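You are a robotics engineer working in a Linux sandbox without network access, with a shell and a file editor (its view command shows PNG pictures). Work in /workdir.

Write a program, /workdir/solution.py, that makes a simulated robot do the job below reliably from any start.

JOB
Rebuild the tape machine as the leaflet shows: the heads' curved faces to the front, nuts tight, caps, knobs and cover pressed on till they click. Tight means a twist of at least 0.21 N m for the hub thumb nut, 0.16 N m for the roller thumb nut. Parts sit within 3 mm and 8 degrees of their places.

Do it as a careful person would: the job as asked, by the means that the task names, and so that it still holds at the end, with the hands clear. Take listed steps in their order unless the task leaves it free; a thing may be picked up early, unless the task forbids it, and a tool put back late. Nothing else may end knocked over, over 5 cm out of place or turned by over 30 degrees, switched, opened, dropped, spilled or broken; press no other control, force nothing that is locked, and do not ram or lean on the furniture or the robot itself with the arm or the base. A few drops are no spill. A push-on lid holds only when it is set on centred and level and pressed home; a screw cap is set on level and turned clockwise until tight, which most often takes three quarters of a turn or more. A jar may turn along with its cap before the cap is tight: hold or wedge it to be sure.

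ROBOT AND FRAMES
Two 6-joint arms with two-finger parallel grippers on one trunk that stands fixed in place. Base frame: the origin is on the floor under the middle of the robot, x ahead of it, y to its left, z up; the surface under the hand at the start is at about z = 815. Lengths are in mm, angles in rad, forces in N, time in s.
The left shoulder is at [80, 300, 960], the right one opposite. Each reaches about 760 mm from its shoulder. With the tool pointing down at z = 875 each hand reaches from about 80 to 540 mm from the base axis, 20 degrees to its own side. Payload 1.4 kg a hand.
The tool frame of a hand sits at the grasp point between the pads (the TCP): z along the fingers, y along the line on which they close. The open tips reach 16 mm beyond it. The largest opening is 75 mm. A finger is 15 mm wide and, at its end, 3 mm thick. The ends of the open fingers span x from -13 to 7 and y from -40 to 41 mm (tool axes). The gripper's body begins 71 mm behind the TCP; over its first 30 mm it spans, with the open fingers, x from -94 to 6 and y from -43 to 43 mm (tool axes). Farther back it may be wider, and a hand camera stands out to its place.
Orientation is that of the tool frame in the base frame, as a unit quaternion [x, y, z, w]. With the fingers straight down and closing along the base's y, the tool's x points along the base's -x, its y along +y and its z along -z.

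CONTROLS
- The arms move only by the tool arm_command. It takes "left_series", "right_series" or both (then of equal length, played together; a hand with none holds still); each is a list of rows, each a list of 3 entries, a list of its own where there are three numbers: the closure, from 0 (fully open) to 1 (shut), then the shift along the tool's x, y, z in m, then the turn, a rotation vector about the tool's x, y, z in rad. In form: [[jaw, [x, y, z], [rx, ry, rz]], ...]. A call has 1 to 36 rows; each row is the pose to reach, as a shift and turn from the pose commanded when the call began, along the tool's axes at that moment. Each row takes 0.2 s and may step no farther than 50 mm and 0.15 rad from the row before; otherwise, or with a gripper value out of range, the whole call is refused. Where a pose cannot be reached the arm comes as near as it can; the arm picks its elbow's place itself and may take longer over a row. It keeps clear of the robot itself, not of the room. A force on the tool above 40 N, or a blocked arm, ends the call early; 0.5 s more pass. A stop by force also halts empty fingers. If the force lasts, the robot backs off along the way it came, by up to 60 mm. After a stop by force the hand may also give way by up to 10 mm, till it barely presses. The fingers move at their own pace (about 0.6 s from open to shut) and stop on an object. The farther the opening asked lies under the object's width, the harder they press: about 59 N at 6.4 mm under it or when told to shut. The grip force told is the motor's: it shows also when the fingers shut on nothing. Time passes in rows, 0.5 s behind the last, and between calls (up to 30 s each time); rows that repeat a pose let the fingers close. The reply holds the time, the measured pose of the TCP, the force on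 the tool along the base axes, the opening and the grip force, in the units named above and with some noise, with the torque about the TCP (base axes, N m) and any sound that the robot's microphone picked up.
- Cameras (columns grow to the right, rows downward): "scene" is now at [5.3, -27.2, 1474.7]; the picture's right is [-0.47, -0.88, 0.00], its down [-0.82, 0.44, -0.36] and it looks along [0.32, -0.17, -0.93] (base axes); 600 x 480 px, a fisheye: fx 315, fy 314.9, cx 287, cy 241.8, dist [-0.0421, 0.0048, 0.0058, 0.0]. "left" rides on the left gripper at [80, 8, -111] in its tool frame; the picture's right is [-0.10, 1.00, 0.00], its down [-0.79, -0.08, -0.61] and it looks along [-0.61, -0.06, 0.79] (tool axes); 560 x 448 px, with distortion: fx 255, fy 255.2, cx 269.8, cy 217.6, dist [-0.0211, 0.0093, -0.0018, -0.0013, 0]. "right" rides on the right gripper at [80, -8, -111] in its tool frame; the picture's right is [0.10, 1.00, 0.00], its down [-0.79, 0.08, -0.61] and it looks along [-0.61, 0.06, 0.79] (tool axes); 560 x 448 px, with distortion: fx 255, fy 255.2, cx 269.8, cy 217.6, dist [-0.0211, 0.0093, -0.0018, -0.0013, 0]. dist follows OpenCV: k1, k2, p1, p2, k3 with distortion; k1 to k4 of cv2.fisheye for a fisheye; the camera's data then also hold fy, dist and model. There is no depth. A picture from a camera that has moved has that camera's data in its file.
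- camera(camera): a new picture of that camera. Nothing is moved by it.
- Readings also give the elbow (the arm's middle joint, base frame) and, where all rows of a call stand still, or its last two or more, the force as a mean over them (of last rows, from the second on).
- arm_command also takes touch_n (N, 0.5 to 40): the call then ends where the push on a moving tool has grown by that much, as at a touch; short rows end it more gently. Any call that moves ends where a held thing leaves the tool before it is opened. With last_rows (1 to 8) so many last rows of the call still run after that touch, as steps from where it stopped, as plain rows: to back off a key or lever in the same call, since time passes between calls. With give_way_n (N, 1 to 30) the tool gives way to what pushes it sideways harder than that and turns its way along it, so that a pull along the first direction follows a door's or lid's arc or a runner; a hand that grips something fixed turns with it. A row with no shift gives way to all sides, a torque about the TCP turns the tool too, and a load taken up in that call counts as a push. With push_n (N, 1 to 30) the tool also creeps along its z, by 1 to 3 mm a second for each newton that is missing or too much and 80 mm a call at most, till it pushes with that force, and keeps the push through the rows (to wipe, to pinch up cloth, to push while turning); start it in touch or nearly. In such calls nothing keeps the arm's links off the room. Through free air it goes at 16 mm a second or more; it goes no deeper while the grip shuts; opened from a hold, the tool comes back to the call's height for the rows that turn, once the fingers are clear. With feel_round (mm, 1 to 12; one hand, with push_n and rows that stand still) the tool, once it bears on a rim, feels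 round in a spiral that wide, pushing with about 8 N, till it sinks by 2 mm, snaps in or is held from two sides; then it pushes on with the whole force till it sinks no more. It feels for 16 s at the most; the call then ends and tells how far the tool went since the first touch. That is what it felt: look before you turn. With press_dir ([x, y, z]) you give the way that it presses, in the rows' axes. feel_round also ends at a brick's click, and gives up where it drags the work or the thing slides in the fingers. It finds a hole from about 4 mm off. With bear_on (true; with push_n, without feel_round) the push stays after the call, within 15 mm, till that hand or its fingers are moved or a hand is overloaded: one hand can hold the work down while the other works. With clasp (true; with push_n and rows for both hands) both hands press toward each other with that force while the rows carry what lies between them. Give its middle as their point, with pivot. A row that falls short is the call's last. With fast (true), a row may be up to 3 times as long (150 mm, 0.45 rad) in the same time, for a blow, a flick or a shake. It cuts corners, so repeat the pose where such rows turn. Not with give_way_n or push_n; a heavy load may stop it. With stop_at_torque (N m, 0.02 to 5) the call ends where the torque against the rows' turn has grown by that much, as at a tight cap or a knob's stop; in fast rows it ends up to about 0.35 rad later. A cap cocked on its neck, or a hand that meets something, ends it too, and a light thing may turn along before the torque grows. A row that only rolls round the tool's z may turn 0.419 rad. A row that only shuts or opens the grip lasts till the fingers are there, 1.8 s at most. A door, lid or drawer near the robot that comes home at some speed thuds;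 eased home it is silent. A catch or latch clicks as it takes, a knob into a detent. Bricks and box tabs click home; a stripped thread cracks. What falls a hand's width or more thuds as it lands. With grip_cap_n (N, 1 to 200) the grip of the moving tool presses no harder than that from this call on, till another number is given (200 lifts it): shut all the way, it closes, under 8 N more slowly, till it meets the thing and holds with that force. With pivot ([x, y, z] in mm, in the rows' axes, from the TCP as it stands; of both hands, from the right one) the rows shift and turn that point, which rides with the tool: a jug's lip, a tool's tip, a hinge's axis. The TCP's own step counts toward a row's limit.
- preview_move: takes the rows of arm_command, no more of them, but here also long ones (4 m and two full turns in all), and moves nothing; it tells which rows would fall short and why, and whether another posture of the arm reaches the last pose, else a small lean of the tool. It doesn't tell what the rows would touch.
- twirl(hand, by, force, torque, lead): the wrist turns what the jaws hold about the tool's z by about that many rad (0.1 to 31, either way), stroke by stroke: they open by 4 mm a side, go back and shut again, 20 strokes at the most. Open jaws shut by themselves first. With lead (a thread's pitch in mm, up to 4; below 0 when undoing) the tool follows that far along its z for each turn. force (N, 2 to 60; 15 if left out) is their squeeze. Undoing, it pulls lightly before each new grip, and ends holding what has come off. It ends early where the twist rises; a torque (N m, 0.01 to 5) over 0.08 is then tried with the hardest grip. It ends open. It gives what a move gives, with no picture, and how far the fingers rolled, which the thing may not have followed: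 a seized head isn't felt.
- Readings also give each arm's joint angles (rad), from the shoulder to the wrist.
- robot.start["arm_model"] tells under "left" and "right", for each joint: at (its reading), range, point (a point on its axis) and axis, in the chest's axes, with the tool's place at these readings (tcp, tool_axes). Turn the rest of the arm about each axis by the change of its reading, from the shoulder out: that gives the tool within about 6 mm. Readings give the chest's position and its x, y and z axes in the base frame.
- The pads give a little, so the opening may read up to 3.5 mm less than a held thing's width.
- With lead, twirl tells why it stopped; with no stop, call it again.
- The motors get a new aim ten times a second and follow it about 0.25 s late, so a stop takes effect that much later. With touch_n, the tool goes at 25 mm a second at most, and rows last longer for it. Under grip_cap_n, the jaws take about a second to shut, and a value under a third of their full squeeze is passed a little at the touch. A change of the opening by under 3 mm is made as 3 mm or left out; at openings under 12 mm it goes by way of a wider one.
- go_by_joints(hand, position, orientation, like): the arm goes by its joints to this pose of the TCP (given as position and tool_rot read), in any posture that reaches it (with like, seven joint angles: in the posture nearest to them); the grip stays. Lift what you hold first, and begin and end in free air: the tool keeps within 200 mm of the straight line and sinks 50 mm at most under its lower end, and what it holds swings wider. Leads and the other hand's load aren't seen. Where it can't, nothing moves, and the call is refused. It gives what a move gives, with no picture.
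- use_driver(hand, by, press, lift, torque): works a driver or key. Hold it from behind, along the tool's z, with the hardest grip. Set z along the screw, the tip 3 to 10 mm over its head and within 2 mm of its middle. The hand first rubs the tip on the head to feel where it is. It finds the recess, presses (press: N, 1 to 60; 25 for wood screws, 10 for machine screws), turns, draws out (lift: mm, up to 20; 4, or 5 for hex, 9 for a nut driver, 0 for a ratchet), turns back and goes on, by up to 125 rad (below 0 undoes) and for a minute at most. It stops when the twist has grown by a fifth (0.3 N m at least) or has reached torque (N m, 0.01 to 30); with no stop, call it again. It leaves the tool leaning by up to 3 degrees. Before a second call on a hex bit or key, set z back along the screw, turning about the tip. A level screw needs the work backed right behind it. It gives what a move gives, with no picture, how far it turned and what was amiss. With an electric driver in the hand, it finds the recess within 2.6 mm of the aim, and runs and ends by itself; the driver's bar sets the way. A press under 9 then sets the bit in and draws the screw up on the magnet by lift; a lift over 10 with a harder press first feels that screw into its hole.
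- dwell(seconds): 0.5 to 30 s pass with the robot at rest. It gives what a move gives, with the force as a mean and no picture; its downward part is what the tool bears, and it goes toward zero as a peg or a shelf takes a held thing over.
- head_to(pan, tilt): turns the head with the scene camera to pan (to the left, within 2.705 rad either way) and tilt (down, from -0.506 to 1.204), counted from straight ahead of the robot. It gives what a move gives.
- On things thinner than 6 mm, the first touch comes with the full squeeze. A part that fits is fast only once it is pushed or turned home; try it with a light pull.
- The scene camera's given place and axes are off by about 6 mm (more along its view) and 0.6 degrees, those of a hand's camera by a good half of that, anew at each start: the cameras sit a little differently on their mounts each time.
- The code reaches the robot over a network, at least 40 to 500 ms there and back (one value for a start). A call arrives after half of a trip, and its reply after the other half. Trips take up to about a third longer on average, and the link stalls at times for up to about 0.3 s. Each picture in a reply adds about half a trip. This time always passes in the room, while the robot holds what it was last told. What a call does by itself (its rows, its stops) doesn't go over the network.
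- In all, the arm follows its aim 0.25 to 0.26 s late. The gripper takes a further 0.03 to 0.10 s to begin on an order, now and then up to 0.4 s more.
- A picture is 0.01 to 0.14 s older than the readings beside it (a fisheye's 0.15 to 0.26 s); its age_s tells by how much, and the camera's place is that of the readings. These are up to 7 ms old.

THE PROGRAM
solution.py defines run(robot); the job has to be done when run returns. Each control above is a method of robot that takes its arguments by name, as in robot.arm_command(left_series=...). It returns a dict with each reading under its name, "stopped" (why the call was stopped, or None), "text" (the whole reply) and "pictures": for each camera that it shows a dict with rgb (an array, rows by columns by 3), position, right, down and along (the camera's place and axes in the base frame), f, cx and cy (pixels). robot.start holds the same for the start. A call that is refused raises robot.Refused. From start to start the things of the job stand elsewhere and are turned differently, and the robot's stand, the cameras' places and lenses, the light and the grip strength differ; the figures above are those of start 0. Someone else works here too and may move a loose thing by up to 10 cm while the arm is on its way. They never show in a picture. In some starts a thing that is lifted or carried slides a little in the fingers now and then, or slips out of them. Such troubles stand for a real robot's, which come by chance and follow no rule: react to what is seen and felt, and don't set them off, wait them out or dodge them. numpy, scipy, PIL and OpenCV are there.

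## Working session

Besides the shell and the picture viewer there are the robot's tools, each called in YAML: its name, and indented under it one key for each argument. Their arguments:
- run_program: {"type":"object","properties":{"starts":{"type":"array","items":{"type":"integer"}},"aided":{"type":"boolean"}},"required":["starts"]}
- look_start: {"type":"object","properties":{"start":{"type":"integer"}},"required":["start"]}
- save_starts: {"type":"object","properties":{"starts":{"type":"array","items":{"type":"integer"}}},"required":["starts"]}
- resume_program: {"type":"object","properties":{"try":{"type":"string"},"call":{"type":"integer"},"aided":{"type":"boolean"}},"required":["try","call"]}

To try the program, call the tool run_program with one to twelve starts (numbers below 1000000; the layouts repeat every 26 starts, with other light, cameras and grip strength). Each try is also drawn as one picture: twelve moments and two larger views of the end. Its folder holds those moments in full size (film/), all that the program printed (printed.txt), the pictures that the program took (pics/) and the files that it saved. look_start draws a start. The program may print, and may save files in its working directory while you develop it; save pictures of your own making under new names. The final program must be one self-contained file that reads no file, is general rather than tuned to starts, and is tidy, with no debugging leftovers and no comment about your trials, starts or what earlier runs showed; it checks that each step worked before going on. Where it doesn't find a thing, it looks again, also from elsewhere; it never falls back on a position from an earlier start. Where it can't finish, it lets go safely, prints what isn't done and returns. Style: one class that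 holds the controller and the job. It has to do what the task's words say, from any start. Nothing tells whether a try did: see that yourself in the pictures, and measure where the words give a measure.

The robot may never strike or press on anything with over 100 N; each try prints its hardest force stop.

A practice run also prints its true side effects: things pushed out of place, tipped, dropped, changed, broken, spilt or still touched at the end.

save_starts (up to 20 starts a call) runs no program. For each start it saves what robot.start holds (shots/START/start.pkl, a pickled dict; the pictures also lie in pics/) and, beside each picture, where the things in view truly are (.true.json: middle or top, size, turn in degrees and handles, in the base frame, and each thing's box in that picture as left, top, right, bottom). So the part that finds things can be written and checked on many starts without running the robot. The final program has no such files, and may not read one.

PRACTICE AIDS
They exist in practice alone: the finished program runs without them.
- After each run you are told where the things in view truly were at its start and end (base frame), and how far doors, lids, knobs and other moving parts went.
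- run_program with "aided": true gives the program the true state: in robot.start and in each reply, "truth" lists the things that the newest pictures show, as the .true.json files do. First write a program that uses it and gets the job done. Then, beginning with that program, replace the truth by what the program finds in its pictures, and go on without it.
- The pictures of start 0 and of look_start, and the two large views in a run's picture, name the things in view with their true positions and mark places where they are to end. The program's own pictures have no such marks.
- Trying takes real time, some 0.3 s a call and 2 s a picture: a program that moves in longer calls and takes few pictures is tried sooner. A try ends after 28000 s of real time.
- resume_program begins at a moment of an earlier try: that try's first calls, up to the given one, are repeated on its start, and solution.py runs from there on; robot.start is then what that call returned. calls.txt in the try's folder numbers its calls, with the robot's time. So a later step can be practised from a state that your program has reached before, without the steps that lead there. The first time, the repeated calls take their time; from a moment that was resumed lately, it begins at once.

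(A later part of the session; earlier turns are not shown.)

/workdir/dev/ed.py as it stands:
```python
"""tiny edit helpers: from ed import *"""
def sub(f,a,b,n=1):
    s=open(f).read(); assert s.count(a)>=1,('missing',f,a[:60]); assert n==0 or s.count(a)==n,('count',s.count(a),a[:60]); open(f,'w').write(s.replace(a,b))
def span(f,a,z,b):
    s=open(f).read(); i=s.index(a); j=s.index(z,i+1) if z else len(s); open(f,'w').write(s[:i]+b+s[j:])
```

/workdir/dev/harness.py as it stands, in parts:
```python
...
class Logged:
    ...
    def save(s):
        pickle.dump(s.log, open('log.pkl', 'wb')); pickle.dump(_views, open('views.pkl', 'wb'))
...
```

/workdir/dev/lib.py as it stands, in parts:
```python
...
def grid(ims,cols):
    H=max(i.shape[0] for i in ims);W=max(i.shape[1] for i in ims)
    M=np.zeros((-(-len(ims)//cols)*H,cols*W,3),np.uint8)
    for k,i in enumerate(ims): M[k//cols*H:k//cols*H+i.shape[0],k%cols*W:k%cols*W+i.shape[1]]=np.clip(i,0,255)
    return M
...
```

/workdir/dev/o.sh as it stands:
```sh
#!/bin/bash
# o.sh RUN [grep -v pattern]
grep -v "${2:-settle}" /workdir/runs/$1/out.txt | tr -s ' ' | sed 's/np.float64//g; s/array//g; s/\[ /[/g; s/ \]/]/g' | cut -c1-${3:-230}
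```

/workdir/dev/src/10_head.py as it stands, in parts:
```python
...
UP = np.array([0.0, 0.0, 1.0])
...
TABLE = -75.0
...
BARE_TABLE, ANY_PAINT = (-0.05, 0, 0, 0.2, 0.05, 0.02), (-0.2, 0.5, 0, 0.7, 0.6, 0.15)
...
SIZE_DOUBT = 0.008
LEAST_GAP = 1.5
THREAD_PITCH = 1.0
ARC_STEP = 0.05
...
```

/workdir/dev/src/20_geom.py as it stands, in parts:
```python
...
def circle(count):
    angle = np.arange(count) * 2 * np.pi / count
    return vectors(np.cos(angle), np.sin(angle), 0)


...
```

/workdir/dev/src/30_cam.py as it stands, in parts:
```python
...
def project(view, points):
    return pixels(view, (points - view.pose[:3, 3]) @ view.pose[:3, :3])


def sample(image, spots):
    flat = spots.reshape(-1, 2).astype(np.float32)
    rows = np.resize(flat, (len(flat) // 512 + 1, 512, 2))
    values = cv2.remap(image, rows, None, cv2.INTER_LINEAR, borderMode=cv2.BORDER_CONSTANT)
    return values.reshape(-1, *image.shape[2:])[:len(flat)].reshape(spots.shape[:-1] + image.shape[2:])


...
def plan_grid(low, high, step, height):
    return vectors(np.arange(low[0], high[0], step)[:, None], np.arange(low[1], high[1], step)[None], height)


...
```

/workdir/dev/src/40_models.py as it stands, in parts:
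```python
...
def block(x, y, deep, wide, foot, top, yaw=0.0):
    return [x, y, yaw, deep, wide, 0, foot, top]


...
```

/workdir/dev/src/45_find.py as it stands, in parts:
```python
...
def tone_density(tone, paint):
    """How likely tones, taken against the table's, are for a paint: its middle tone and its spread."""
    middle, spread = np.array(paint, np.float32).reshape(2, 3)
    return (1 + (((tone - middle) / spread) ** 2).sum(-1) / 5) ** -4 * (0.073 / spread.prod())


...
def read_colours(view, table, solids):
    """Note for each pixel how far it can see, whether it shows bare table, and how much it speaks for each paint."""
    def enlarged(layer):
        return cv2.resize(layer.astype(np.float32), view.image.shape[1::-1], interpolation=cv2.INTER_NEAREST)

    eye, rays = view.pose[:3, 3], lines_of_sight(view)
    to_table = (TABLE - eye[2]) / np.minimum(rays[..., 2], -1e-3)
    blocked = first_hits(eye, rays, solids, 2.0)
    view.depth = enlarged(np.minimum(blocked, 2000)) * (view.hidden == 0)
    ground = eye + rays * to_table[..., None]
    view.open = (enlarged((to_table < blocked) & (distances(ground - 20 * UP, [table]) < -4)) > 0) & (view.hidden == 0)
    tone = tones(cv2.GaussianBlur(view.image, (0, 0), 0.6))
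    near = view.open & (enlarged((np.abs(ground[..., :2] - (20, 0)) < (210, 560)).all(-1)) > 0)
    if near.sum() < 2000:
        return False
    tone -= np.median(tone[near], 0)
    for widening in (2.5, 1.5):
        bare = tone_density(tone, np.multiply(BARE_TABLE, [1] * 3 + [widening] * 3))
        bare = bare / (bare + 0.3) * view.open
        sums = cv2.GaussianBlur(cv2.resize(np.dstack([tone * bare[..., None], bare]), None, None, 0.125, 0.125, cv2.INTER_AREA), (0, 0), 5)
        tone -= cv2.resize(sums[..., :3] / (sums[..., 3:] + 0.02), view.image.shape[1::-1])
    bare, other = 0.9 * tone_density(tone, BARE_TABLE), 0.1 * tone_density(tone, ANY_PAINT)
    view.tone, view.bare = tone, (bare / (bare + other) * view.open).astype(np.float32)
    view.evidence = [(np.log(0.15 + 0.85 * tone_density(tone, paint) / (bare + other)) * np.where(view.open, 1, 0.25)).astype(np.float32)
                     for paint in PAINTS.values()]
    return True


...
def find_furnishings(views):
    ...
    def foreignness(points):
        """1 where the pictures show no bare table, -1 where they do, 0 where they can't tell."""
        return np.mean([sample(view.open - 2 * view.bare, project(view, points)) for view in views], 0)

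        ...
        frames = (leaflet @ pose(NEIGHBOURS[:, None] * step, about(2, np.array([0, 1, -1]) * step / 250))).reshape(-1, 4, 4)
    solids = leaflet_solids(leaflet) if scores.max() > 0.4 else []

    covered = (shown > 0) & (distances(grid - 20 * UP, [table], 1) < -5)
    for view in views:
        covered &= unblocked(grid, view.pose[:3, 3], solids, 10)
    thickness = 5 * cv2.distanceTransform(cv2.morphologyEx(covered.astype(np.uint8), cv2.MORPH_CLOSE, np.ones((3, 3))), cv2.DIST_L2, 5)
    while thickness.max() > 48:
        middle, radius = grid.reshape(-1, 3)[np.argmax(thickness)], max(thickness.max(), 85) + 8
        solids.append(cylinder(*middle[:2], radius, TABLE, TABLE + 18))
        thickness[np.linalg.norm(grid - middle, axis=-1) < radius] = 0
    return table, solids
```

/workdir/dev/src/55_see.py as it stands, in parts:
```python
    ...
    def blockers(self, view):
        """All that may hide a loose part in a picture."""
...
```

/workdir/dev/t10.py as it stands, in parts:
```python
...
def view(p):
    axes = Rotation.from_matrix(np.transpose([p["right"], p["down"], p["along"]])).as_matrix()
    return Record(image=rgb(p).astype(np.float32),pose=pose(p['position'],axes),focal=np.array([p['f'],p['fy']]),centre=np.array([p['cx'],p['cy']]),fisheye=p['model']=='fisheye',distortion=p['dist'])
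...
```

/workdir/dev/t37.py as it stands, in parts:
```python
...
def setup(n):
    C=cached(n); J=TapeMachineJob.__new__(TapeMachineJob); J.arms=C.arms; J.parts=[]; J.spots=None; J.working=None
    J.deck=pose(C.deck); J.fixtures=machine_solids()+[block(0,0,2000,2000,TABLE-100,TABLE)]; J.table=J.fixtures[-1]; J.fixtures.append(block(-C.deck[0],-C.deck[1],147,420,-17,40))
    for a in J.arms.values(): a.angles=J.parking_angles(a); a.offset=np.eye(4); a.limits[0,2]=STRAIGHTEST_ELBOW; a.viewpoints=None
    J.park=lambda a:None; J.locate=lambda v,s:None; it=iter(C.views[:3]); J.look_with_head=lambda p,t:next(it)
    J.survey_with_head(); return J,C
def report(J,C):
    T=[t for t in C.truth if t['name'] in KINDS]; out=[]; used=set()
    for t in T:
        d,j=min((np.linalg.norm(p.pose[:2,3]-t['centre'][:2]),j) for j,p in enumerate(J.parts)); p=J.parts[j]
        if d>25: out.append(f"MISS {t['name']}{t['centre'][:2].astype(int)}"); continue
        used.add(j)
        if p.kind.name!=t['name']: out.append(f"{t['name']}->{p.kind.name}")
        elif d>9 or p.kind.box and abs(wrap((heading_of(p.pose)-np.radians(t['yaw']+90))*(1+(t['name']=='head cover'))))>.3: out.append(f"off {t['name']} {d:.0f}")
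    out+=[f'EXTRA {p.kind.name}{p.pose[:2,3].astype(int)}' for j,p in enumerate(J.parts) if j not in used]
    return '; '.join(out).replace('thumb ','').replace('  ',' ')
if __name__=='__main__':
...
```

run_program:
  starts: [12,13,15,16]
  aided: true

```text
start 12: the program ran to its end; ended at 848 s after 343 calls; force stops 0; side effects: none; picture: runs/022_start12/film.png
truly, at the start (base frame, mm): reel table middle [493.0, 375.0, 747.0], turned 57.0 degrees; hub adaptor middle [649.0, 175.0, 753.0], turned -111.0 degrees; guide roller middle [629.0, -32.0, 750.0], turned -158.0 degrees; reel table middle [621.0, -342.0, 747.0], turned 124.0 degrees; hub adaptor middle [280.0, -529.0, 753.0], turned -133.0 degrees; guide roller middle [638.0, -131.0, 750.0], turned 64.0 degrees; erase head middle [355.0, 247.0, 751.0], turned -8.0 degrees; record head middle [294.0, 196.0, 751.0], turned -146.0 degrees; playback head middle [391.0, 181.0, 751.0], turned -129.0 degrees; capstan sleeve middle [497.0, 175.0, 752.0], turned -121.0 degrees; pinch roller middle [263.0, -261.0, 750.0], turned 117.0 degrees; hub thumb nut middle [566.0, 143.0, 748.0], turned -102.0 degrees; roller cap middle [355.0, 334.0, 747.0], turned -33.0 degrees; level knob middle [488.0, 256.0, 750.0], turned -88.0 degrees; hub thumb nut middle [529.0, -336.0, 748.0], turned -5.0 degrees; roller cap middle [385.0, -479.0, 747.0], turned -136.0 degrees
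truly, at the end (base frame, mm): reel table middle [480.0, 37.0, 822.0], turned 15.0 degrees; hub adaptor middle [480.0, 37.0, 842.0], turned -148.0 degrees; guide roller middle [629.0, -32.0, 750.0], turned -158.0 degrees; reel table middle [621.0, -342.0, 747.0], turned 124.0 degrees; hub adaptor middle [280.0, -529.0, 753.0], turned -133.0 degrees; guide roller middle [638.0, -131.0, 750.0], turned 64.0 degrees; erase head middle [355.0, 247.0, 751.0], turned -8.0 degrees; record head middle [294.0, 196.0, 751.0], turned -146.0 degrees; playback head middle [391.0, 181.0, 751.0], turned -129.0 degrees; capstan sleeve middle [497.0, 175.0, 752.0], turned -121.0 degrees; pinch roller middle [359.0, -172.0, 825.0], turned -52.0 degrees; hub thumb nut middle [480.0, 37.0, 863.0], turned -9.0 degrees; roller cap middle [355.0, 334.0, 747.0], turned -33.0 degrees; level knob middle [488.0, 256.0, 750.0], turned -88.0 degrees; hub thumb nut middle [529.0, -336.0, 748.0], turned -5.0 degrees; roller cap middle [385.0, -479.0, 747.0], turned -136.0 degrees

start 13: the program ran to its end; ended at 262 s after 121 calls; force stops 0; side effects: tm pinch nut is still touched; picture: runs/022_start13/film.png
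truly, at the start (base frame, mm): reel table middle [724.0, 388.0, 747.0], turned 163.0 degrees; hub adaptor middle [271.0, 533.0, 753.0], turned -53.0 degrees; guide roller middle [249.0, 211.0, 750.0], turned 110.0 degrees; reel table middle [628.0, -258.0, 747.0], turned -72.0 degrees; hub adaptor middle [495.0, -254.0, 753.0], turned 9.0 degrees; guide roller middle [574.0, -186.0, 750.0], turned 71.0 degrees; erase head middle [249.0, 331.0, 751.0], turned -104.0 degrees; record head middle [356.0, 445.0, 751.0], turned -127.0 degrees; playback head middle [326.0, 362.0, 751.0], turned -143.0 degrees; capstan sleeve middle [270.0, 422.0, 752.0], turned 77.0 degrees; pinch roller middle [282.0, 50.0, 750.0], turned -105.0 degrees; hub thumb nut middle [433.0, 404.0, 748.0], turned -109.0 degrees; roller cap middle [480.0, 531.0, 747.0], turned -82.0 degrees; level knob middle [429.0, 497.0, 750.0], turned -100.0 degrees; hub thumb nut middle [480.0, -181.0, 748.0], turned -77.0 degrees; roller cap middle [364.0, -220.0, 747.0], turned -31.0 degrees
truly, at the end (base frame, mm): reel table middle [724.0, 388.0, 747.0], turned 163.0 degrees; hub adaptor middle [271.0, 533.0, 753.0], turned -53.0 degrees; guide roller middle [249.0, 211.0, 750.0], turned 110.0 degrees; reel table middle [628.0, -258.0, 747.0], turned -72.0 degrees; hub adaptor middle [495.0, -254.0, 753.0], turned 9.0 degrees; guide roller middle [574.0, -186.0, 750.0], turned 71.0 degrees; erase head middle [249.0, 331.0, 751.0], turned -104.0 degrees; record head middle [356.0, 445.0, 751.0], turned -127.0 degrees; playback head middle [326.0, 362.0, 751.0], turned -143.0 degrees; capstan sleeve middle [270.0, 422.0, 752.0], turned 77.0 degrees; pinch roller middle [359.0, 29.0, 845.0], turned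 171.0 degrees; hub thumb nut middle [433.0, 404.0, 748.0], turned -109.0 degrees; roller cap middle [480.0, 531.0, 747.0], turned -82.0 degrees; level knob middle [429.0, 497.0, 750.0], turned -100.0 degrees; hub thumb nut middle [480.0, -181.0, 748.0], turned -77.0 degrees; head cover middle [301.0, -168.0, 757.0], turned -85.0 degrees
g)
    ~~~~~~~~~~^^^^
  File "solution.py", line 1710, in experiment
    if not one(J,robot,name,pose((*place,z))): bad.append(place)
           ~~~^^^^^^^^^^^^^^^^^^^^^^^^^^^^^^^
  File "solution.py", line 1686, in one
    aim=J.thread_on(a,S)
  File "solution.py", line 1468, in thread_on
    raise Trouble("the part did not go onto its post")
<run_path>.Trouble: the part did not go onto its post

start 15: the program ran to its end; ended at 256 s after 117 calls; force stops 0; side effects: tm pinch is still touched; picture: runs/022_start15/film.png
truly, at the start (base frame, mm): reel table middle [597.0, 113.0, 747.0], turned -162.0 degrees; hub adaptor middle [362.0, 515.0, 753.0], turned -156.0 degrees; guide roller middle [297.0, 415.0, 750.0], turned -66.0 degrees; reel table middle [614.0, -218.0, 747.0], turned 154.0 degrees; hub adaptor middle [473.0, -475.0, 753.0], turned -14.0 degrees; guide roller middle [516.0, -273.0, 750.0], turned 100.0 degrees; erase head middle [359.0, 345.0, 751.0], turned 26.0 degrees; record head middle [294.0, 296.0, 751.0], turned -57.0 degrees; playback head middle [261.0, 152.0, 751.0], turned -169.0 degrees; pinch roller middle [280.0, -68.0, 750.0], turned -24.0 degrees; hub thumb nut middle [524.0, 299.0, 748.0], turned -116.0 degrees; roller cap middle [505.0, 364.0, 747.0], turned -62.0 degrees; level knob middle [470.0, 284.0, 750.0], turned 88.0 degrees; hub thumb nut middle [418.0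, -222.0, 748.0], turned -124.0 degrees; roller cap middle [349.0, -419.0, 747.0], turned -61.0 degrees; level knob middle [260.0, -362.0, 750.0], turned -64.0 degrees
truly, at the end (base frame, mm): reel table middle [597.0, 113.0, 747.0], turned -162.0 degrees; hub adaptor middle [362.0, 515.0, 753.0], turned -156.0 degrees; guide roller middle [297.0, 415.0, 750.0], turned -66.0 degrees; hub adaptor middle [473.0, -475.0, 753.0], turned -14.0 degrees; guide roller middle [516.0, -273.0, 750.0], turned 100.0 degrees; erase head middle [359.0, 345.0, 751.0], turned 26.0 degrees; playback head middle [261.0, 152.0, 751.0], turned -169.0 degrees; pinch roller middle [352.0, -77.0, 865.0], turned 21.0 degrees; hub thumb nut middle [524.0, 299.0, 748.0], turned -116.0 degrees; hub thumb nut middle [418.0, -222.0, 748.0], turned -124.0 degrees; roller cap middle [349.0, -419.0, 747.0], turned -61.0 degrees; level knob middle [260.0, -362.0, 750.0], turned -64.0 degrees; head cover middle [333.0, -252.0, 757.0], turned -121.0 degrees; roller thumb nut middle [425.0, -348.0, 748.0], turned 108.0 degrees
g)
    ~~~~~~~~~~^^^^
  File "solution.py", line 1710, in experiment
    if not one(J,robot,name,pose((*place,z))): bad.append(place)
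           ~~~^^^^^^^^^^^^^^^^^^^^^^^^^^^^^^^
  File "solution.py", line 1686, in one
    aim=J.thread_on(a,S)
  File "solution.py", line 1468, in thread_on
    raise Trouble("the part did not go onto its post")
<run_path>.Trouble: the part did not go onto its post

start 16: the program ran to its end; ended at 834 s after 408 calls; force stops 0; side effects: none; picture: runs/022_start16/film.png
truly, at the start (base frame, mm): reel table middle [727.0, 194.0, 747.0], turned 107.0 degrees; hub adaptor middle [644.0, 387.0, 753.0], turned -50.0 degrees; guide roller middle [544.0, 228.0, 750.0], turned 36.0 degrees; reel table middle [665.0, -542.0, 747.0], turned 11.0 degrees; hub adaptor middle [381.0, -253.0, 753.0], turned -173.0 degrees; guide roller middle [345.0, -406.0, 750.0], turned -53.0 degrees; erase head middle [407.0, 195.0, 751.0], turned -59.0 degrees; record head middle [377.0, 120.0, 751.0], turned -61.0 degrees; playback head middle [464.0, 125.0, 751.0], turned -48.0 degrees; capstan sleeve middle [489.0, 356.0, 752.0], turned -12.0 degrees; pinch roller middle [389.0, -547.0, 750.0], turned 160.0 degrees; hub thumb nut middle [584.0, 164.0, 748.0], turned -91.0 degrees; roller cap middle [430.0, 289.0, 747.0], turned -66.0 degrees; level knob middle [410.0, 243.0, 750.0], turned 4.0 degrees; roller cap middle [570.0, -455.0, 747.0], turned -81.0 degrees; level knob middle [462.0, -563.0, 750.0], turned -69.0 degrees
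truly, at the end (base frame, mm): reel table middle [580.0, -13.0, 822.0], turned 73.0 degrees; hub adaptor middle [644.0, 387.0, 753.0], turned -50.0 degrees; guide roller middle [544.0, 228.0, 750.0], turned 36.0 degrees; reel table middle [665.0, -542.0, 747.0], turned 11.0 degrees; hub adaptor middle [580.0, -13.0, 842.0], turned -142.0 degrees; guide roller middle [345.0, -406.0, 750.0], turned -53.0 degrees; erase head middle [407.0, 195.0, 751.0], turned -59.0 degrees; record head middle [377.0, 120.0, 751.0], turned -61.0 degrees; playback head middle [464.0, 125.0, 751.0], turned -48.0 degrees; capstan sleeve middle [489.0, 356.0, 752.0], turned -12.0 degrees; pinch roller middle [459.0, -222.0, 825.0], turned -150.0 degrees; hub thumb nut middle [580.0, -13.0, 863.0], turned -123.0 degrees; roller cap middle [430.0, 289.0, 747.0], turned -66.0 degrees; level knob middle [410.0, 243.0, 750.0], turned 4.0 degrees; hub thumb nut middle [621.0, -373.0, 748.0], turned -88.0 degrees; level knob middle [462.0, -563.0, 750.0], turned -69.0 degrees
```

```bash
cd /workdir/dev; for n in 12 16; do echo; ./o.sh 022_start$n 'settle\|^left\|^right\|measure\|down\|grip \|peck\|held\| IN' 130 | awk '/turn/{k++; if(k%4!=0 && $NF==0) next} {print}' | sed 's/None//g'; done
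```

```text
layout 12 (424.0, -78.0)
== pinch roller 45.7 20 True ('right', (6.2), (6.5), 'pitch', (-0.4))
 home [1.5 -0.49 19.81] [-1. 0.5 1.3]
 home [1.52 0.07 8.36] [0.1 0.3 0.7]
 home [1.57 0.52 0.14] [-0.6 0.1 1.6]
 after [-0.35 0.22 -0.25] 99 100 (([1., 0., 0.]), -52.0, 0)
== roller thumb nut 104.6 46 True ('right', (0.0), (0.0), 'pitch', (0.0))
 after [-0.16 -0.11 -0.09] 59 64 
 arc right 2.7 0.0 8.471623083430497
 turn 9.25 h 7.0 twist -0.03 0.05 [1.63 1.32 5.16] [1.9 1.4 0.3] 24.2 0 
 turn 19.85 h 5.3 twist 0.01 0.06 [1.35 1.4 3.64] [-1.7 -0.5 0.3] 24.2 0 
 turn 30.45 h 3.6 twist -0.11 0.05 [1.45 1.1 2.05] [0.1 0.5 0.3] 24.2 0 
 turn 38.0 h 2.4 twist -0.1 0.05 [1.04 0.84 1.27] [-0.7 0.2 0.5] 24.2 7 
 turn 38.05 h 2.4 twist 0.38 0.05 [0.98 0.52 1.4] [0.7 -0.3 0.4] 24.2 6 
 turn 38.1 h 2.4 twist 0.58 0.05 [0.9 0.67 1.48] [2.5 2.3 1.] 24.5 6 
 truth  hand 147.3
 more 0.68 lag 0.081 
 more 0.47 lag 0.053 
 more 0.33 lag 0.047 
 regrip
 more 0.22 lag 0.024 
 truth  hand -87.0
 more 0.54 lag 0.055 
 more 0.79 lag 0.082 
 more 0.61 lag 0.076 
 more 0.41 lag 0.047 
 truth  hand -108.4
 more 0.23 lag 0.033 
 more 0.43 lag 0.049 
 more 0.82 lag 0.081 
 more 0.72 lag 0.085 
 truth  hand -129.0
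 more 0.42 lag 0.052 
 more 0.27 lag 0.033 
 more 0.37 lag 0.045 
 more 0.62 lag 0.072 
 tightened 
== reel table 382.8 157 True ('left', (0.3), (1.2), 'pitch', (0.3))
 home [-0.23 -0.21 32.88] [1.5 0.3 0.5]
 home [-0.82 -0.77 20.68] [7.7 -4.6 0.5]
 home [-0.58 -1.03 9.39] [1.4 -0.3 0.1]
 home [-0.31 -0.51 0.31] [-0.5 0.1 0.2]
 after [0.32 0.77 -0.09] 111 139 (([1., 0., 0.]), 15.0, 0)
== hub adaptor 441.4 183 True ('left', (0.3), (2.3), 'pitch', (0.6))
 home [-2. 0.99 26.32] [1.6 -0.3 0.4]
 home [-1.8 0.92 25.51] [-1.6 1.6 5.1]
 home [-2.04 0.66 25.35] [-1.6 1.3 5.7]
 home [-2.09 0.42 25.4] [-2.5 1.9 4.9]
 home [-1.71 1.27 25.41] [-2.1 1.4 4.9]
 home [-2.46 0.31 25.32] [-1.9 1.8 4.5]
 home [-1.62 0.98 25.17] [-3.3 3.1 4.9]
 home [-1.54 1.26 25.36] [-2.1 0.9 4.8]
 home [-2.29 0.17 25.39] [-1. 0.7 4.9]
 home [-1.5 1.49 25.16] [-2.4 1.4 5.6]
 home [-2.3 0.35 25.28] [-2.1 1. 3.9]
 home [-2.2 0.2 25.22] [-2.1 2. 6.2]
 home [-1.15 1.98 25.23] [-0.9 0.3 6.1]
 after [-0.25 -0.25 -0.12] 165 198 (([1., 0., 0.]), -148.0, 0)
== hub thumb nut 533.1 222 True ('left', (0.7), (1.2), 'pitch', (-0.3))
 after [-0.05 0.03 -0.05] 70 72 (([1., 0., 7.]), 22.0, 0)
 arc left 2.7 0.3000000000000001 7.601869436800428
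 turn 6.6 h 6.6 twist 0.02 0.07 [-0.59 0.33 8.6] [-1.9 0.4 -0.6] 30.5 0 
 turn 17.2 h 4.9 twist -0.05 0.08 [-0.27 0.68 8.57] [-3.7 3.2 0.5] 30.0 0 
 turn 27.8 h 3.2 twist -0.05 0.09 [-0.58 0.42 5.77] [2.9 -1.4 1.1] 29.8 0 
 turn 37.85 h 1.6 twist -0.19 0.09 [-0.64 0.86 5.31] [5. -3.9 0.8] 30.0 7 
 turn 37.9 h 1.6 twist 0.21 0.09 [-0.28 1.93 4.5] [-2.3 0. 3.1] 30.0 6 
 turn 37.95 h 1.6 twist 0.32 0.09 [-0.7 1.15 4.59] [0. -2.3 1.7] 30.0 6 
 turn 38.0 h 1.6 twist 0.36 0.09 [-1.2 0.33 4.16] [-11.6 6.3 0.6] 30.0 6 
 truth (([1., 0., 0.]), 22.0, 0) hand 98.4
 more 0.54 lag 0.066 
 more 0.66 lag 0.081 
 more 0.76 lag 0.095 
 more 0.86 lag 0.104 
 truth (([1., 0., 0.]), 5.0, 0) hand 78.4
 regrip
 more 0.85 lag 0.085 
 more 0.94 lag 0.109 
 more 0.71 lag 0.084 
 more 0.37 lag 0.056 
 truth (([1., 0., 0.]), 3.0, 0) hand -155.5
 more 0.68 lag 0.074 
 more 0.78 lag 0.099 
 more 0.89 lag 0.112 
 more 1.12 lag 0.122 
 truth (([1., 0., 0.]), 1.0, 0) hand -174.6
 more 1.19 lag 0.134 
 more 1.4 lag 0.145 
 more 0.55 lag 0.074 
 more 0.69 lag 0.091 
 tightened (([1., 0., 0.]), -9.0, 0)
REAL 1760 {'arm_command': 1679, 'head_to': 4, 'dwell': 3, 'camera': 62} cpu 13 sim 847.7

layout 16 (524.0, -128.0)
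== pinch roller 39.0 20 True ('right', (0.2), (1.0), 'pitch', (0.0))
 home [0.8 0.54 20.3] [3.8 1.7 2.4]
 home [0.76 0.54 19.6] [0.5 -0.1 5.6]
 home [1.19 -0.46 19.81] [1.6 0. 4.9]
 home [0.74 1.19 8.19] [1.1 0. -0.1]
 home [0.94 1.01 0.3] [1.9 0.5 1.7]
 after [0.26 -0.31 -0.3] 98 101 (([1., 0., 0.]), -150.0, 0)
== roller thumb nut 82.0 44 True ('right', (0.0), (0.0), 'pitch', (0.0))
 after [-0.08 -0.05 0.02] 60 64 
 arc right 2.75 0.0 8.135061142906274
 turn 9.45 h 6.6 twist 0.02 0.06 [1.08 1.88 4.22] [3.9 0.7 -0.3] 24.5 0 
 turn 20.25 h 4.9 twist -0.02 0.04 [0.69 1.38 2.51] [3.4 1.4 0.9] 24.7 0 
 turn 31.05 h 3.2 twist -0.02 0.04 [1.09 2.3 0.3] [2.2 0.9 0.5] 24.5 0 
 turn 38.25 h 2.0 twist -0.09 0.04 [-1.04 1.66 -0.63] [-2.5 -1. 0.1] 24.5 7 
 turn 38.3 h 2.0 twist 0.28 0.04 [-0.86 1.22 -0.43] [0.8 0.9 -0.4] 24.2 6 
 turn 38.35 h 2.0 twist 0.5 0.04 [-0.77 1.35 -0.44] [1.5 0. 0.1] 24.5 6 
 truth  hand 129.5
 more 0.5 lag 0.066 
 more 0.35 lag 0.034 
 more 0.17 lag 0.027 
 more 0.33 lag 0.025 
 truth  hand 104.1
 more 0.53 lag 0.057 
 more 0.51 lag 0.055 
 more 0.34 lag 0.039 
 more 0.15 lag 0.021 
 truth  hand 80.8
 regrip
 more 0.23 lag 0.016 
 more 0.33 lag 0.027 
 more 0.59 lag 0.059 
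 more 0.69 lag 0.08 
 truth  hand -144.0
 more 0.41 lag 0.047 
 more 0.26 lag 0.026 
 more 0.22 lag 0.022 
 more 0.37 lag 0.049 
 tightened 
== reel table 334.6 160 True ('left', (2.1), (9.8), 'pitch', (0.8))
 home [1.46 -1.83 37.55] [8.4 -5.2 -1.4]
 home [1.99 -1.3 25.72] [1. -0.6 0.3]
 home [1.58 -1.89 14.73] [1.8 -1.2 -0.3]
 home [1.43 -1.9 3.79] [1. -1.1 0.5]
 home [1.78 -2.09 2.22] [0.4 -0.8 1.9]
 home [2.08 -1.69 2.13] [-1.9 0.2 2.6]
 home [2.5 -1.53 2.06] [0.6 -0.1 1.9]
 home [2.02 -2.26 1.27] [-2.2 1.4 1.8]
 after [0.28 0.41 -0.93] 87 115 (([1., 0., 0.]), 73.0, 0)
== hub adaptor 458.5 220 True ('right', (1.7), (3.6), 'pitch', (0.6))
 home [1.32 -0.41 24.89] [0.1 -0.2 -0.2]
 home [0.79 0.74 15.87] [0.3 0. 2.1]
 home [1.54 -0.28 8.2] [-1.6 -0.7 0.]
 home [1.2 0.28 0.77] [2.2 2. 0.6]
 after [-0.29 -0.42 -0.17] 159 198 (([0., 0., 0.]), -142.0, 0)
== hub thumb nut 505.7 244 True ('left', (1.6), (4.2), 'pitch', (0.6))
 after [-0.68 0.62 -0.58] 74 76 (([1., 0., 7.]), -105.0, 0)
 arc left 2.0 1.0 7.816660417394175
 turn 0.95 h 7.7 twist 0.19 0.16 [0.87 0.18 9.96] [-14.8 3.3 -0.6] 30.0 6 
 turn 1.0 h 7.7 twist -0.08 0.16 [3.71 0.06 9.11] [3.4 -4.1 1.2] 30.7 5 
 turn 1.05 h 7.6 twist -0.02 0.16 [3.92 0.18 8.79] [3.7 -5.7 2.4] 30.7 4 
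 turn 1.1 h 7.6 twist -0.12 0.16 [4.4 0.89 8.48] [0.3 -1.2 0.2] 30.7 3 
 turn 1.15 h 7.6 twist -0.04 0.16 [3.85 -0.31 8.87] [4.3 -4.9 1.3] 30.7 2 
 turn 1.2 h 7.6 twist -0.13 0.16 [4.06 -0.2 8.08] [-0.1 -0.7 0.7] 30.7 1 
 turn 1.25 h 7.6 twist -0.04 0.16 [4.13 0.29 8.28] [-3.5 1.6 1.1] 30.7 0 
 turn 8.75 h 6.4 twist -0.07 0.08 [1.05 -2.79 8.42] [-6. 0.1 0.7] 30.0 0 
 turn 16.55 h 5.2 twist 0.04 0.13 [0.9 -2.86 6.98] [-9.5 0.4 0.] 30.5 0 
 turn 24.35 h 3.9 twist 0.02 0.08 [0.72 -2.85 5.76] [-4.1 -0.6 0.2] 30.7 0 
 turn 32.15 h 2.7 twist -0.15 0.08 [1.03 -1.96 5.1] [10.9 -4. -0.8] 30.7 0 
 turn 37.6 h 1.8 twist -0.16 0.1 [1.66 -3.42 2.61] [3.3 -2.2 1.1] 30.5 7 
 turn 37.65 h 1.8 twist 0.13 0.1 [1.6 -2.5 2.24] [0.4 -2.5 0.1] 30.5 6 
 turn 37.7 h 1.8 twist 0.22 0.1 [1.6 -2.6 2.38] [-1.6 -1.4 0.6] 30.5 6 
 turn 37.75 h 1.8 twist 0.25 0.1 [1.39 -2.59 2.45] [-2.2 -2.4 0.3] 30.5 6 
 turn 37.8 h 1.8 twist 0.67 0.1 [1.3 -2.68 2.44] [-11.1 1.3 -0.3] 30.5 6 
 turn 37.85 h 1.8 twist 0.29 0.1 [1.13 -2.87 2.92] [-3.1 -1.9 -0.1] 30.5 6 
 turn 37.9 h 1.8 twist 0.28 0.1 [0.87 -2.53 3.33] [6.5 -4.7 -0.5] 30.7 6 
 turn 37.95 h 1.8 twist 0.37 0.1 [0.56 -1.52 2.89] [-8.9 0.2 0.1] 30.7 6 
 turn 38.0 h 1.8 twist 0.24 0.1 [0.64 -0.77 3.04] [-5.3 -0.1 -0.5] 30.7 6 
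 turn 38.05 h 1.8 twist -0.1 0.1 [2.84 -0.49 2.98] [-3.6 4.6 0.] 30.0 5 
 turn 38.1 h 1.8 twist 0.21 0.1 [3.76 0.62 3.04] [1.9 -2.9 -0.5] 30.0 6 
 turn 38.15 h 1.7 twist 0.27 0.1 [3.94 0.43 2.62] [-2.1 2.3 0.6] 30.0 6 
 turn 38.2 h 1.7 twist 0.37 0.1 [4.19 0.33 2.72] [3. -3.8 0.1] 30.0 6 
 turn 38.25 h 1.7 twist 0.36 0.1 [4.31 0.23 2.51] [2. -3.5 0.4] 30.0 6 
 truth (([1., 0., 0.]), -119.0, 0) hand -164.9
 more 0.66 lag 0.108 
 more 0.37 lag 0.098 
 more 0.53 lag 0.078 
 more 0.11 lag 0.064 
 truth (([1., 0., 0.]), -121.0, 0) hand 170.2
 more 0.5 lag 0.069 
 more 0.73 lag 0.094 
 more 0.56 lag 0.081 
 more 0.53 lag 0.067 
 truth (([1., 0., 0.]), -122.0, 0) hand 147.5
 more 0.24 lag 0.056 
 more 0.3 lag 0.037 
 more 0.58 lag 0.07 
 more 0.84 lag 0.091 
 truth (([1., 0., 0.]), -123.0, 0) hand 126.3
 more 0.46 lag 0.075 
 more 0.45 lag 0.04 
 more 0.25 lag 0.02 
 more 0.66 lag 0.052 
 tightened (([1., 0., 0.]), -123.0, 0)
REAL 1736 {'arm_command': 1674, 'head_to': 3, 'dwell': 2, 'camera': 44} cpu 14 sim 833.7
```

```bash
cd /workdir/dev; ./o.sh 022_start13 'settle\|^left\|^right' 130 | head -36;  ./o.sh 022_start15 'settle\|^left\|^right' 130 | head -22; grep REAL ../runs/022*/out.txt
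```

```text
layout 13 (424.0, 122.0)
== pinch roller 38.6 20 True ('right', (5.5), (6.4), 'pitch', (0.0))
 measure 24 False [0. 0. 0. 0. 0.] 0 0
 measure 27 False [0. 0. 0. 0. 0.] 0 0
 down [-0.34 -0.92 -3.26]
 grip 33.9 36.0 [0.02 1.54 1.35]
 held 31 (255, 267) [1.85 1.95 -3.29] [0. 13.3 -0. -0.6] 90 114 SHIFTED
 peck [-3.17 -0.46] [-2.77 -0.61 -3.91] [0.1 0.8 1.7]
 peck [0. 0.] [0.33 1.92 -3.93] [1.8 1.4 1.5]
 peck [0. 0.] [-0.07 0.42 -4.54] [-2.6 -2.5 0.3]
 peck [0.25 -0.75] [1.21 -0.97 -4.25] [2. 2.4 2.1]
 peck [-0.25 -0.75] [0.07 -0.63 -4.17] [2.2 2.5 1.4]
 peck [-1. 0.75] [-0.97 1.11 -4.03] [1.9 2.9 1.9]
 peck [-0.25 -1.5] [-2.27 -1.3 -4.12] [-0.4 -0.5 0.9]
 held 47 (248, 270) [0.58 0.09 -0.33] [-0.1 0.1 0. -0.5] 88 114 
 peck [0. -1.75] [1.57 0.06 -3.98] [1.3 1.9 1.8]
 peck [0. -1.75] [-0.01 -1.74 -4.22] [1.4 1.3 1.4]
 peck [-0.75 -0.25] [0.1 0.83 -4.45] [0.5 0.8 1.3]
 peck [-1. -0.5] [-1.9 -1.1 -4.23] [1.3 1.7 1.7]
 peck [-1. -0.25] [-0.26 0.6 -4.34] [2. 1.3 0.5]
 peck [-1. 2.5] [-0.82 2.7 -6.72] [0.3 1.7 0.3]
 IN pinch roller sight [-0.12 0.5] across [-0.99 -0.13] landed [-0.82 2.7 -6.72] top -4.299336806537838
 home [-1.28 3.9 21.53] [1.5 1.2 1.3]
 home [-1.24 3.9 20.93] [1.4 1.9 4.1]
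 home [-0.03 3.09 20.52] [-0.4 0.5 5.5]
 home [-0.36 3.65 20.55] [2. 1.2 4.3]
 home [-1.06 3.99 20.51] [0.7 2.6 5.]
 home [-0.12 3.39 20.62] [0.8 1.5 5.3]
 home [-0.89 4.01 20.69] [0.6 0.9 5.2]
 home [-0.37 3.4 20.51] [0.9 2.1 5.2]
 home [0.17 3.44 20.66] [0.8 1. 4.7]
 home [-1.45 4.29 21.02] [3.6 6. 5.3]
 home [-0.07 3.15 20.58] [0.9 2.3 3.5]
 home [-0.05 3.32 20.87] [4.9 5.2 5.5]
 measure 77 True [-2.21 -1.02 0.01 -0. -0.] 30 99
 after [-2.21 -1.02 0.01] 30 99 (([1., 1., 20.]), 172.0, 0)
layout 15 (424.0, 22.0)
== pinch roller 43.1 20 True ('left', (4.6), (5.7), 'pitch', (-0.1))
 measure 24 False [0.8 -0.45 -0.02 0. 0.] 6 12
 measure 30 False [0. 0. 0. 0. 0.] 0 0
 down [0.03 2.4 -2.25]
 grip 34.7 36.0 [-0.55 0.89 -0.76]
 held 34 (131, 134) [-1.21 0.37 -0.53] [0.1 -0.3 -0. -0.1] 47 114 
 peck [1.93 -2.55] [2.42 -3.03 -3.7] [2.2 -1.7 1.8]
 peck [0. 0.] [0.21 -0.23 -3.74] [-0.6 1.6 0.6]
 peck [-0.75 0.] [-0.02 0.43 -3.73] [0.7 -0.2 1.8]
 peck [-1. -0.5] [-1.11 -0.27 -3.73] [-0.5 1.2 0.2]
 peck [1.25 0.5] [0.43 0.72 -3.82] [-0.6 2.2 -1.2]
 peck [1.5 0.25] [1.8 0.78 -3.65] [-3.2 5. -0.1]
 peck [-0.5 -1.25] [-0.18 -1.15 -3.97] [-2.4 3.8 -0.3]
 held 50 (135, 141) [0.33 -0.04 0.05] [0.1 -0.5 0. -0.1] 45 114 
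 peck [1.5 -0.5] [2.01 -0.59 -3.78] [0.3 -1.8 0.6]
 peck [-1.75 -1.] [-0.82 -1.22 -3.75] [-2.1 3.7 -1.]
 peck [-1.25 0.75] [-0.73 0.86 -4.1] [-3.5 5.5 0.3]
 peck [-2.25 -0.75] [-1.62 -0.01 -4.21] [-6.4 10. -0.8]
 peck [1. 1.75] [0.6 0.58 -4.12] [-1.2 0.8 0.9]
 peck [-2.25 -1.25] [-1.57 -1.2 -3.83] [-2.5 3.6 -1.1]
 peck [1. 2.] [0.42 1.82 -3.88] [-2.9 4.2 -0.2]
../runs/022_start12/out.txt:REAL 1760 {'arm_command': 1679, 'head_to': 4, 'dwell': 3, 'camera': 62} cpu 13 sim 847.7
../runs/022_start13/out.txt:REAL 504 {'arm_command': 468, 'head_to': 2, 'dwell': 1, 'camera': 19} cpu 13 sim 262.0
../runs/022_start15/out.txt:REAL 448 {'arm_command': 416, 'head_to': 2, 'dwell': 1, 'camera': 18} cpu 11 sim 256.0
../runs/022_start16/out.txt:REAL 1736 {'arm_command': 1674, 'head_to': 3, 'dwell': 2, 'camera': 44} cpu 14 sim 833.7
```

```bash
cd /workdir/dev
cat > t38.py <<'E'
from t37 import *
ims=[]
for n in map(int,sys.argv[1:]):
    J,C=setup(n); vs=C.views[:3]
    J.table=block(0,0,2000,2000,TABLE-100,TABLE); J.fixtures=[s for s in J.fixtures if s[4]!=210 and s[5]<50]
    for v in vs: read_colours(v,J.table,J.blockers(v))
    g=plan_grid((-500,-1000),(900,1000),5,TABLE)
    im=np.max([sample(v.image,project(v,g)) for v in vs[2:]],0)
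    sh=np.mean([sample(v.open-2*v.bare,project(v,g)) for v in vs],0)
    ims+=[im[::-1,::-1],np.dstack([128-127*sh]*3)[::-1,::-1]]
save('m.png',grid(ims,4))
E
OMP_NUM_THREADS=1 python3 t38.py 0 1 2 3 4 5
```

```text
(no output)
```

View /workdir/dev/m.png

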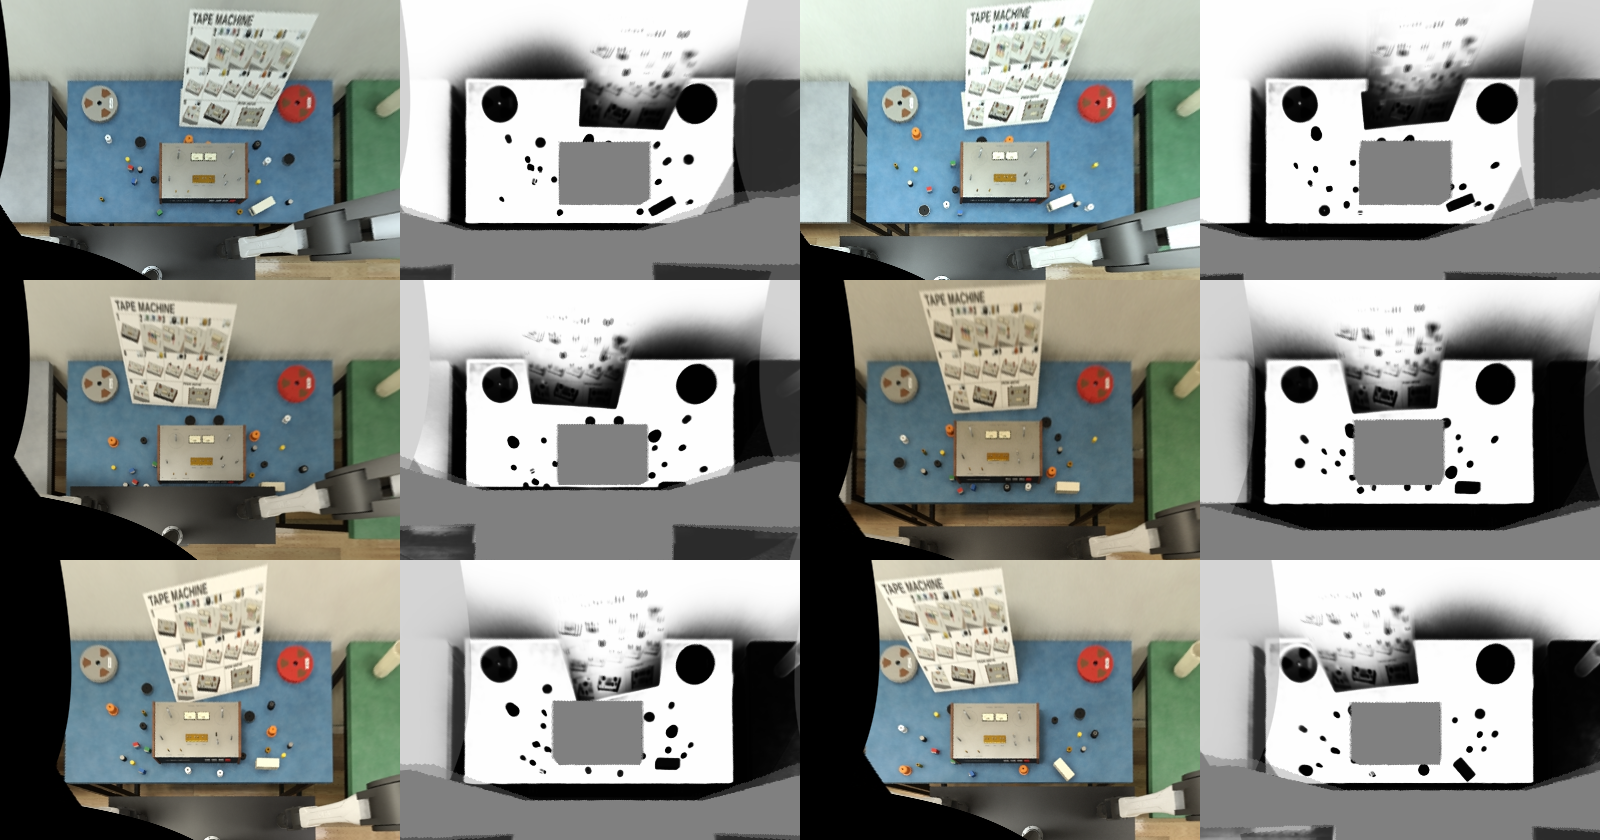

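```bash
cd /workdir/dev; python3 - <<'E'
from ed import *
f='src/45_find.py'
sub(f,'''        bare = tone_density(tone, np.multiply(BARE_TABLE, [1] * 3 + [widening] * 3))
        bare = bare / (bare + 0.3) * view.open
''','''        bare = np.exp(-((tone / np.multiply(BARE_TABLE[3:], widening)) ** 2).sum(-1) / 2) * view.open
''')
sub(f,'''        middle, radius = grid.reshape(-1, 3)[np.argmax(thickness)], max(thickness.max(), 85) + 8
''','''        middle = grid.reshape(-1, 3)[np.argmax(thickness)]
        ring = circle(40)
        middles = middle + plan_grid((-40, -40), (41, 41), 3, 0).reshape(-1, 1, 3)
        contrast = foreignness(middles + ring * (SPOOL_RADIUS - 5) + 12 * UP) - foreignness(middles + ring * (SPOOL_RADIUS + 9) + 6 * UP)
        middle, radius = middles[np.argmax(contrast.mean(1)), 0], max(thickness.max(), SPOOL_RADIUS) + 8
''')
sub(f,"        thickness[np.linalg.norm(grid - middle, axis=-1) < radius] = 0","        thickness[np.linalg.norm(grid - middle, axis=-1) < radius + 20] = 0")
sub('src/10_head.py','LEAST_GAP = 1.5','LEAST_GAP = 1.5\nSPOOL_RADIUS = 89.0')
sub('t37.py',"    return '; '.join(out).replace('thumb ','').replace('  ',' ')","    return '; '.join(out).replace('thumb ','').replace('  ',' ')[:330]")
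E
(OMP_NUM_THREADS=1 python3 t37.py 0 1 2 3 4 5 > a.txt 2>&1 &  OMP_NUM_THREADS=1 python3 t37.py 6 7 8 9 10 11 > b.txt 2>&1; wait); cat a.txt b.txt
```

```text
0 9s table [140  -2   2 668 355] leaf [-0.83  3.18 -0.01] spools 2 | MISS hub nut[ 36 -225]; pinch roller->hub nut; hub adaptor->level knob; EXTRA reel table[-128 -569]; EXTRA pinch roller[-160 -537] 
    ==> off guide roller 14; off reel table 22; MISS record head[-17 323]; off capstan sleeve 14; hub nut->reel table
1 9s table [138  -5   2 670 358] leaf [-1.62  4.73 -0.01] spools 2 | pinch roller->hub nut; MISS hub nut[ 142 -209]; EXTRA reel table[-176 -493] 
    ==> off hub adaptor 13; off roller cap 18; off head cover 10; EXTRA level knob[-112 -336]; EXTRA level knob[-216 651]
2 8s table [178  -2   2 668 312] leaf [-2.46 -2.22  0.  ] spools 2 | guide roller->level knob; MISS capstan sleeve[-155 142]; off head cover 21; EXTRA head cover[-132 -297]; EXTRA pinch roller[ -59 -661]; EXTRA head cover[456 659] 
    ==> guide roller->level knob; off guide roller 23; MISS capstan sleeve[-155 142]; off head cover 10; EXTRA head cover[-121 -380]; EXTRA pinch roller[ -59 -661]; EXTRA head cover[456 659]; EXTRA pinch roller[130 157]
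3 9s table [132   0   2 670 352] leaf [-4.32 -0.53 -0.  ] spools 2 | EXTRA head cover[-134 -282] 
    ==> off head cover 15; EXTRA head cover[-131 -284]
4 9s table [135   5   2 670 355] leaf [-0.46 -0.35 -0.03] spools 2 | off record head 5; pinch roller->hub nut; off head cover 22; EXTRA head cover[189 -24]; EXTRA hub nut[146 669] 
    ==> off head cover 14; EXTRA head cover[205 -63]; EXTRA hub nut[146 669]; EXTRA pinch roller[ -40 -204]; EXTRA pinch roller[ -1 -205]; EXTRA pinch roller[ 35 -205]; EXTRA head cover[ 244 -247]; EXTRA guide roller[ 220 -131]
5 8s table [138   0   2 665 352] leaf [-1.74 -3.42 -0.01] spools 2 | reel table->hub nut; MISS hub nut[ 32 221]; EXTRA pinch roller[-155 643]; EXTRA pinch roller[-183 621]; EXTRA hub nut[-129 655] 
    ==> off level knob 9; EXTRA pinch roller[-155 643]; EXTRA hub nut[-129 655]
6 11s table [142   0   2 665 348] leaf [-0.97 -1.36  0.  ] spools 2 | MISS capstan sleeve[154 248]; EXTRA reel table[-196 -409]; EXTRA reel table[-196 -328]; EXTRA reel table[-196 404]; EXTRA reel table[-201 326]; EXTRA reel table[-196 253]; EXTRA reel table[-201 -479]; EXTRA hub nut[-201 -372]; EXTRA reel table[-201 180]; EXTRA reel table[-201 -212]; EXTRA reel table[-201 -150]; EXTRA reel table[ 
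    ==> off reel table 14; MISS head cover[-151 -269]; EXTRA head cover[-137 -231]; EXTRA reel table[-196 -409]; EXTRA reel table[-196 -328]; EXTRA reel table[-193 378]; EXTRA reel table[-201 326]; EXTRA reel table[-196 253]; EXTRA reel table[-201 -479]; EXTRA hub nut[-201 -372]; EXTRA reel table[-201 180]; EXTRA reel table[-201 -212]; 
7 9s table [135   0   0 355 670] leaf [-0.95  0.4  -0.01] spools 2 | off playback head 6 
    ==> off record head 5; off roller cap 17; MISS head cover[-156 -269]; EXTRA head cover[-150 -227]; EXTRA hub adaptor[ 165 -202]; EXTRA guide roller[ 32 304]
8 8s table [135   0   2 670 355] leaf [ 0.3  -0.77 -0.  ] spools 2 | off record head 6; pinch roller->hub nut; off head cover 24; EXTRA head cover[186 68] 
    ==> off erase head 5; off level knob 14; hub nut->reel table; EXTRA head cover[186 68]; EXTRA level knob[-217 412]; EXTRA level knob[-216 386]; EXTRA head cover[-129 -229]; EXTRA hub nut[ -75 -202]; EXTRA pinch roller[ 52 -202]; EXTRA hub nut[ -48 -203]; EXTRA level knob[ 93 -203]; EXTRA head cover[-213 256]
9 9s table [135   0   0 355 670] leaf [-3.6  -0.07 -0.01] spools 2 | pinch roller->hub nut; off head cover 24; MISS reel table[167 -43] 
    ==> MISS head cover[-127 -356]; off erase head 6; MISS reel table[167 -43]; EXTRA head cover[-109 -388]; EXTRA head cover[-154 -320]
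10 10s table [148   2   2 668 348] leaf [ 0.08  0.25 -0.  ] spools 2 | off record head 5; MISS capstan sleeve[ 0 228]; MISS hub nut[-43 219]; EXTRA reel table[-189 -381]; EXTRA reel table[-197 277]; EXTRA reel table[-196 350]; EXTRA reel table[-195 204]; EXTRA reel table[-194 -264]; EXTRA hub nut[-197 413]; EXTRA reel table[-197 -197]; EXTRA reel table[-197 -522]; EXTRA reel table[-197 -135]; EXTRA 
    ==> EXTRA reel table[-189 -381]; EXTRA reel table[-197 277]; EXTRA reel table[-195 340]; EXTRA reel table[-195 204]; EXTRA reel table[-157 -284]; EXTRA reel table[-197 -197]; EXTRA reel table[-197 -135]; EXTRA hub nut[-196 -481]; EXTRA reel table[-197 159]; EXTRA level knob[-197 -11]; EXTRA level knob[-197  77]; EXTRA level knob[-19
11 8s table [138   2   2 668 352] leaf [-1.28 -1.36 -0.  ] spools 2 | off reel table 9; MISS record head[-30 313]; pinch roller->hub nut 
    ==> pinch roller->hub nut; MISS head cover[-113 -297]; EXTRA head cover[ -67 -278]; EXTRA guide roller[-129 -347]
```

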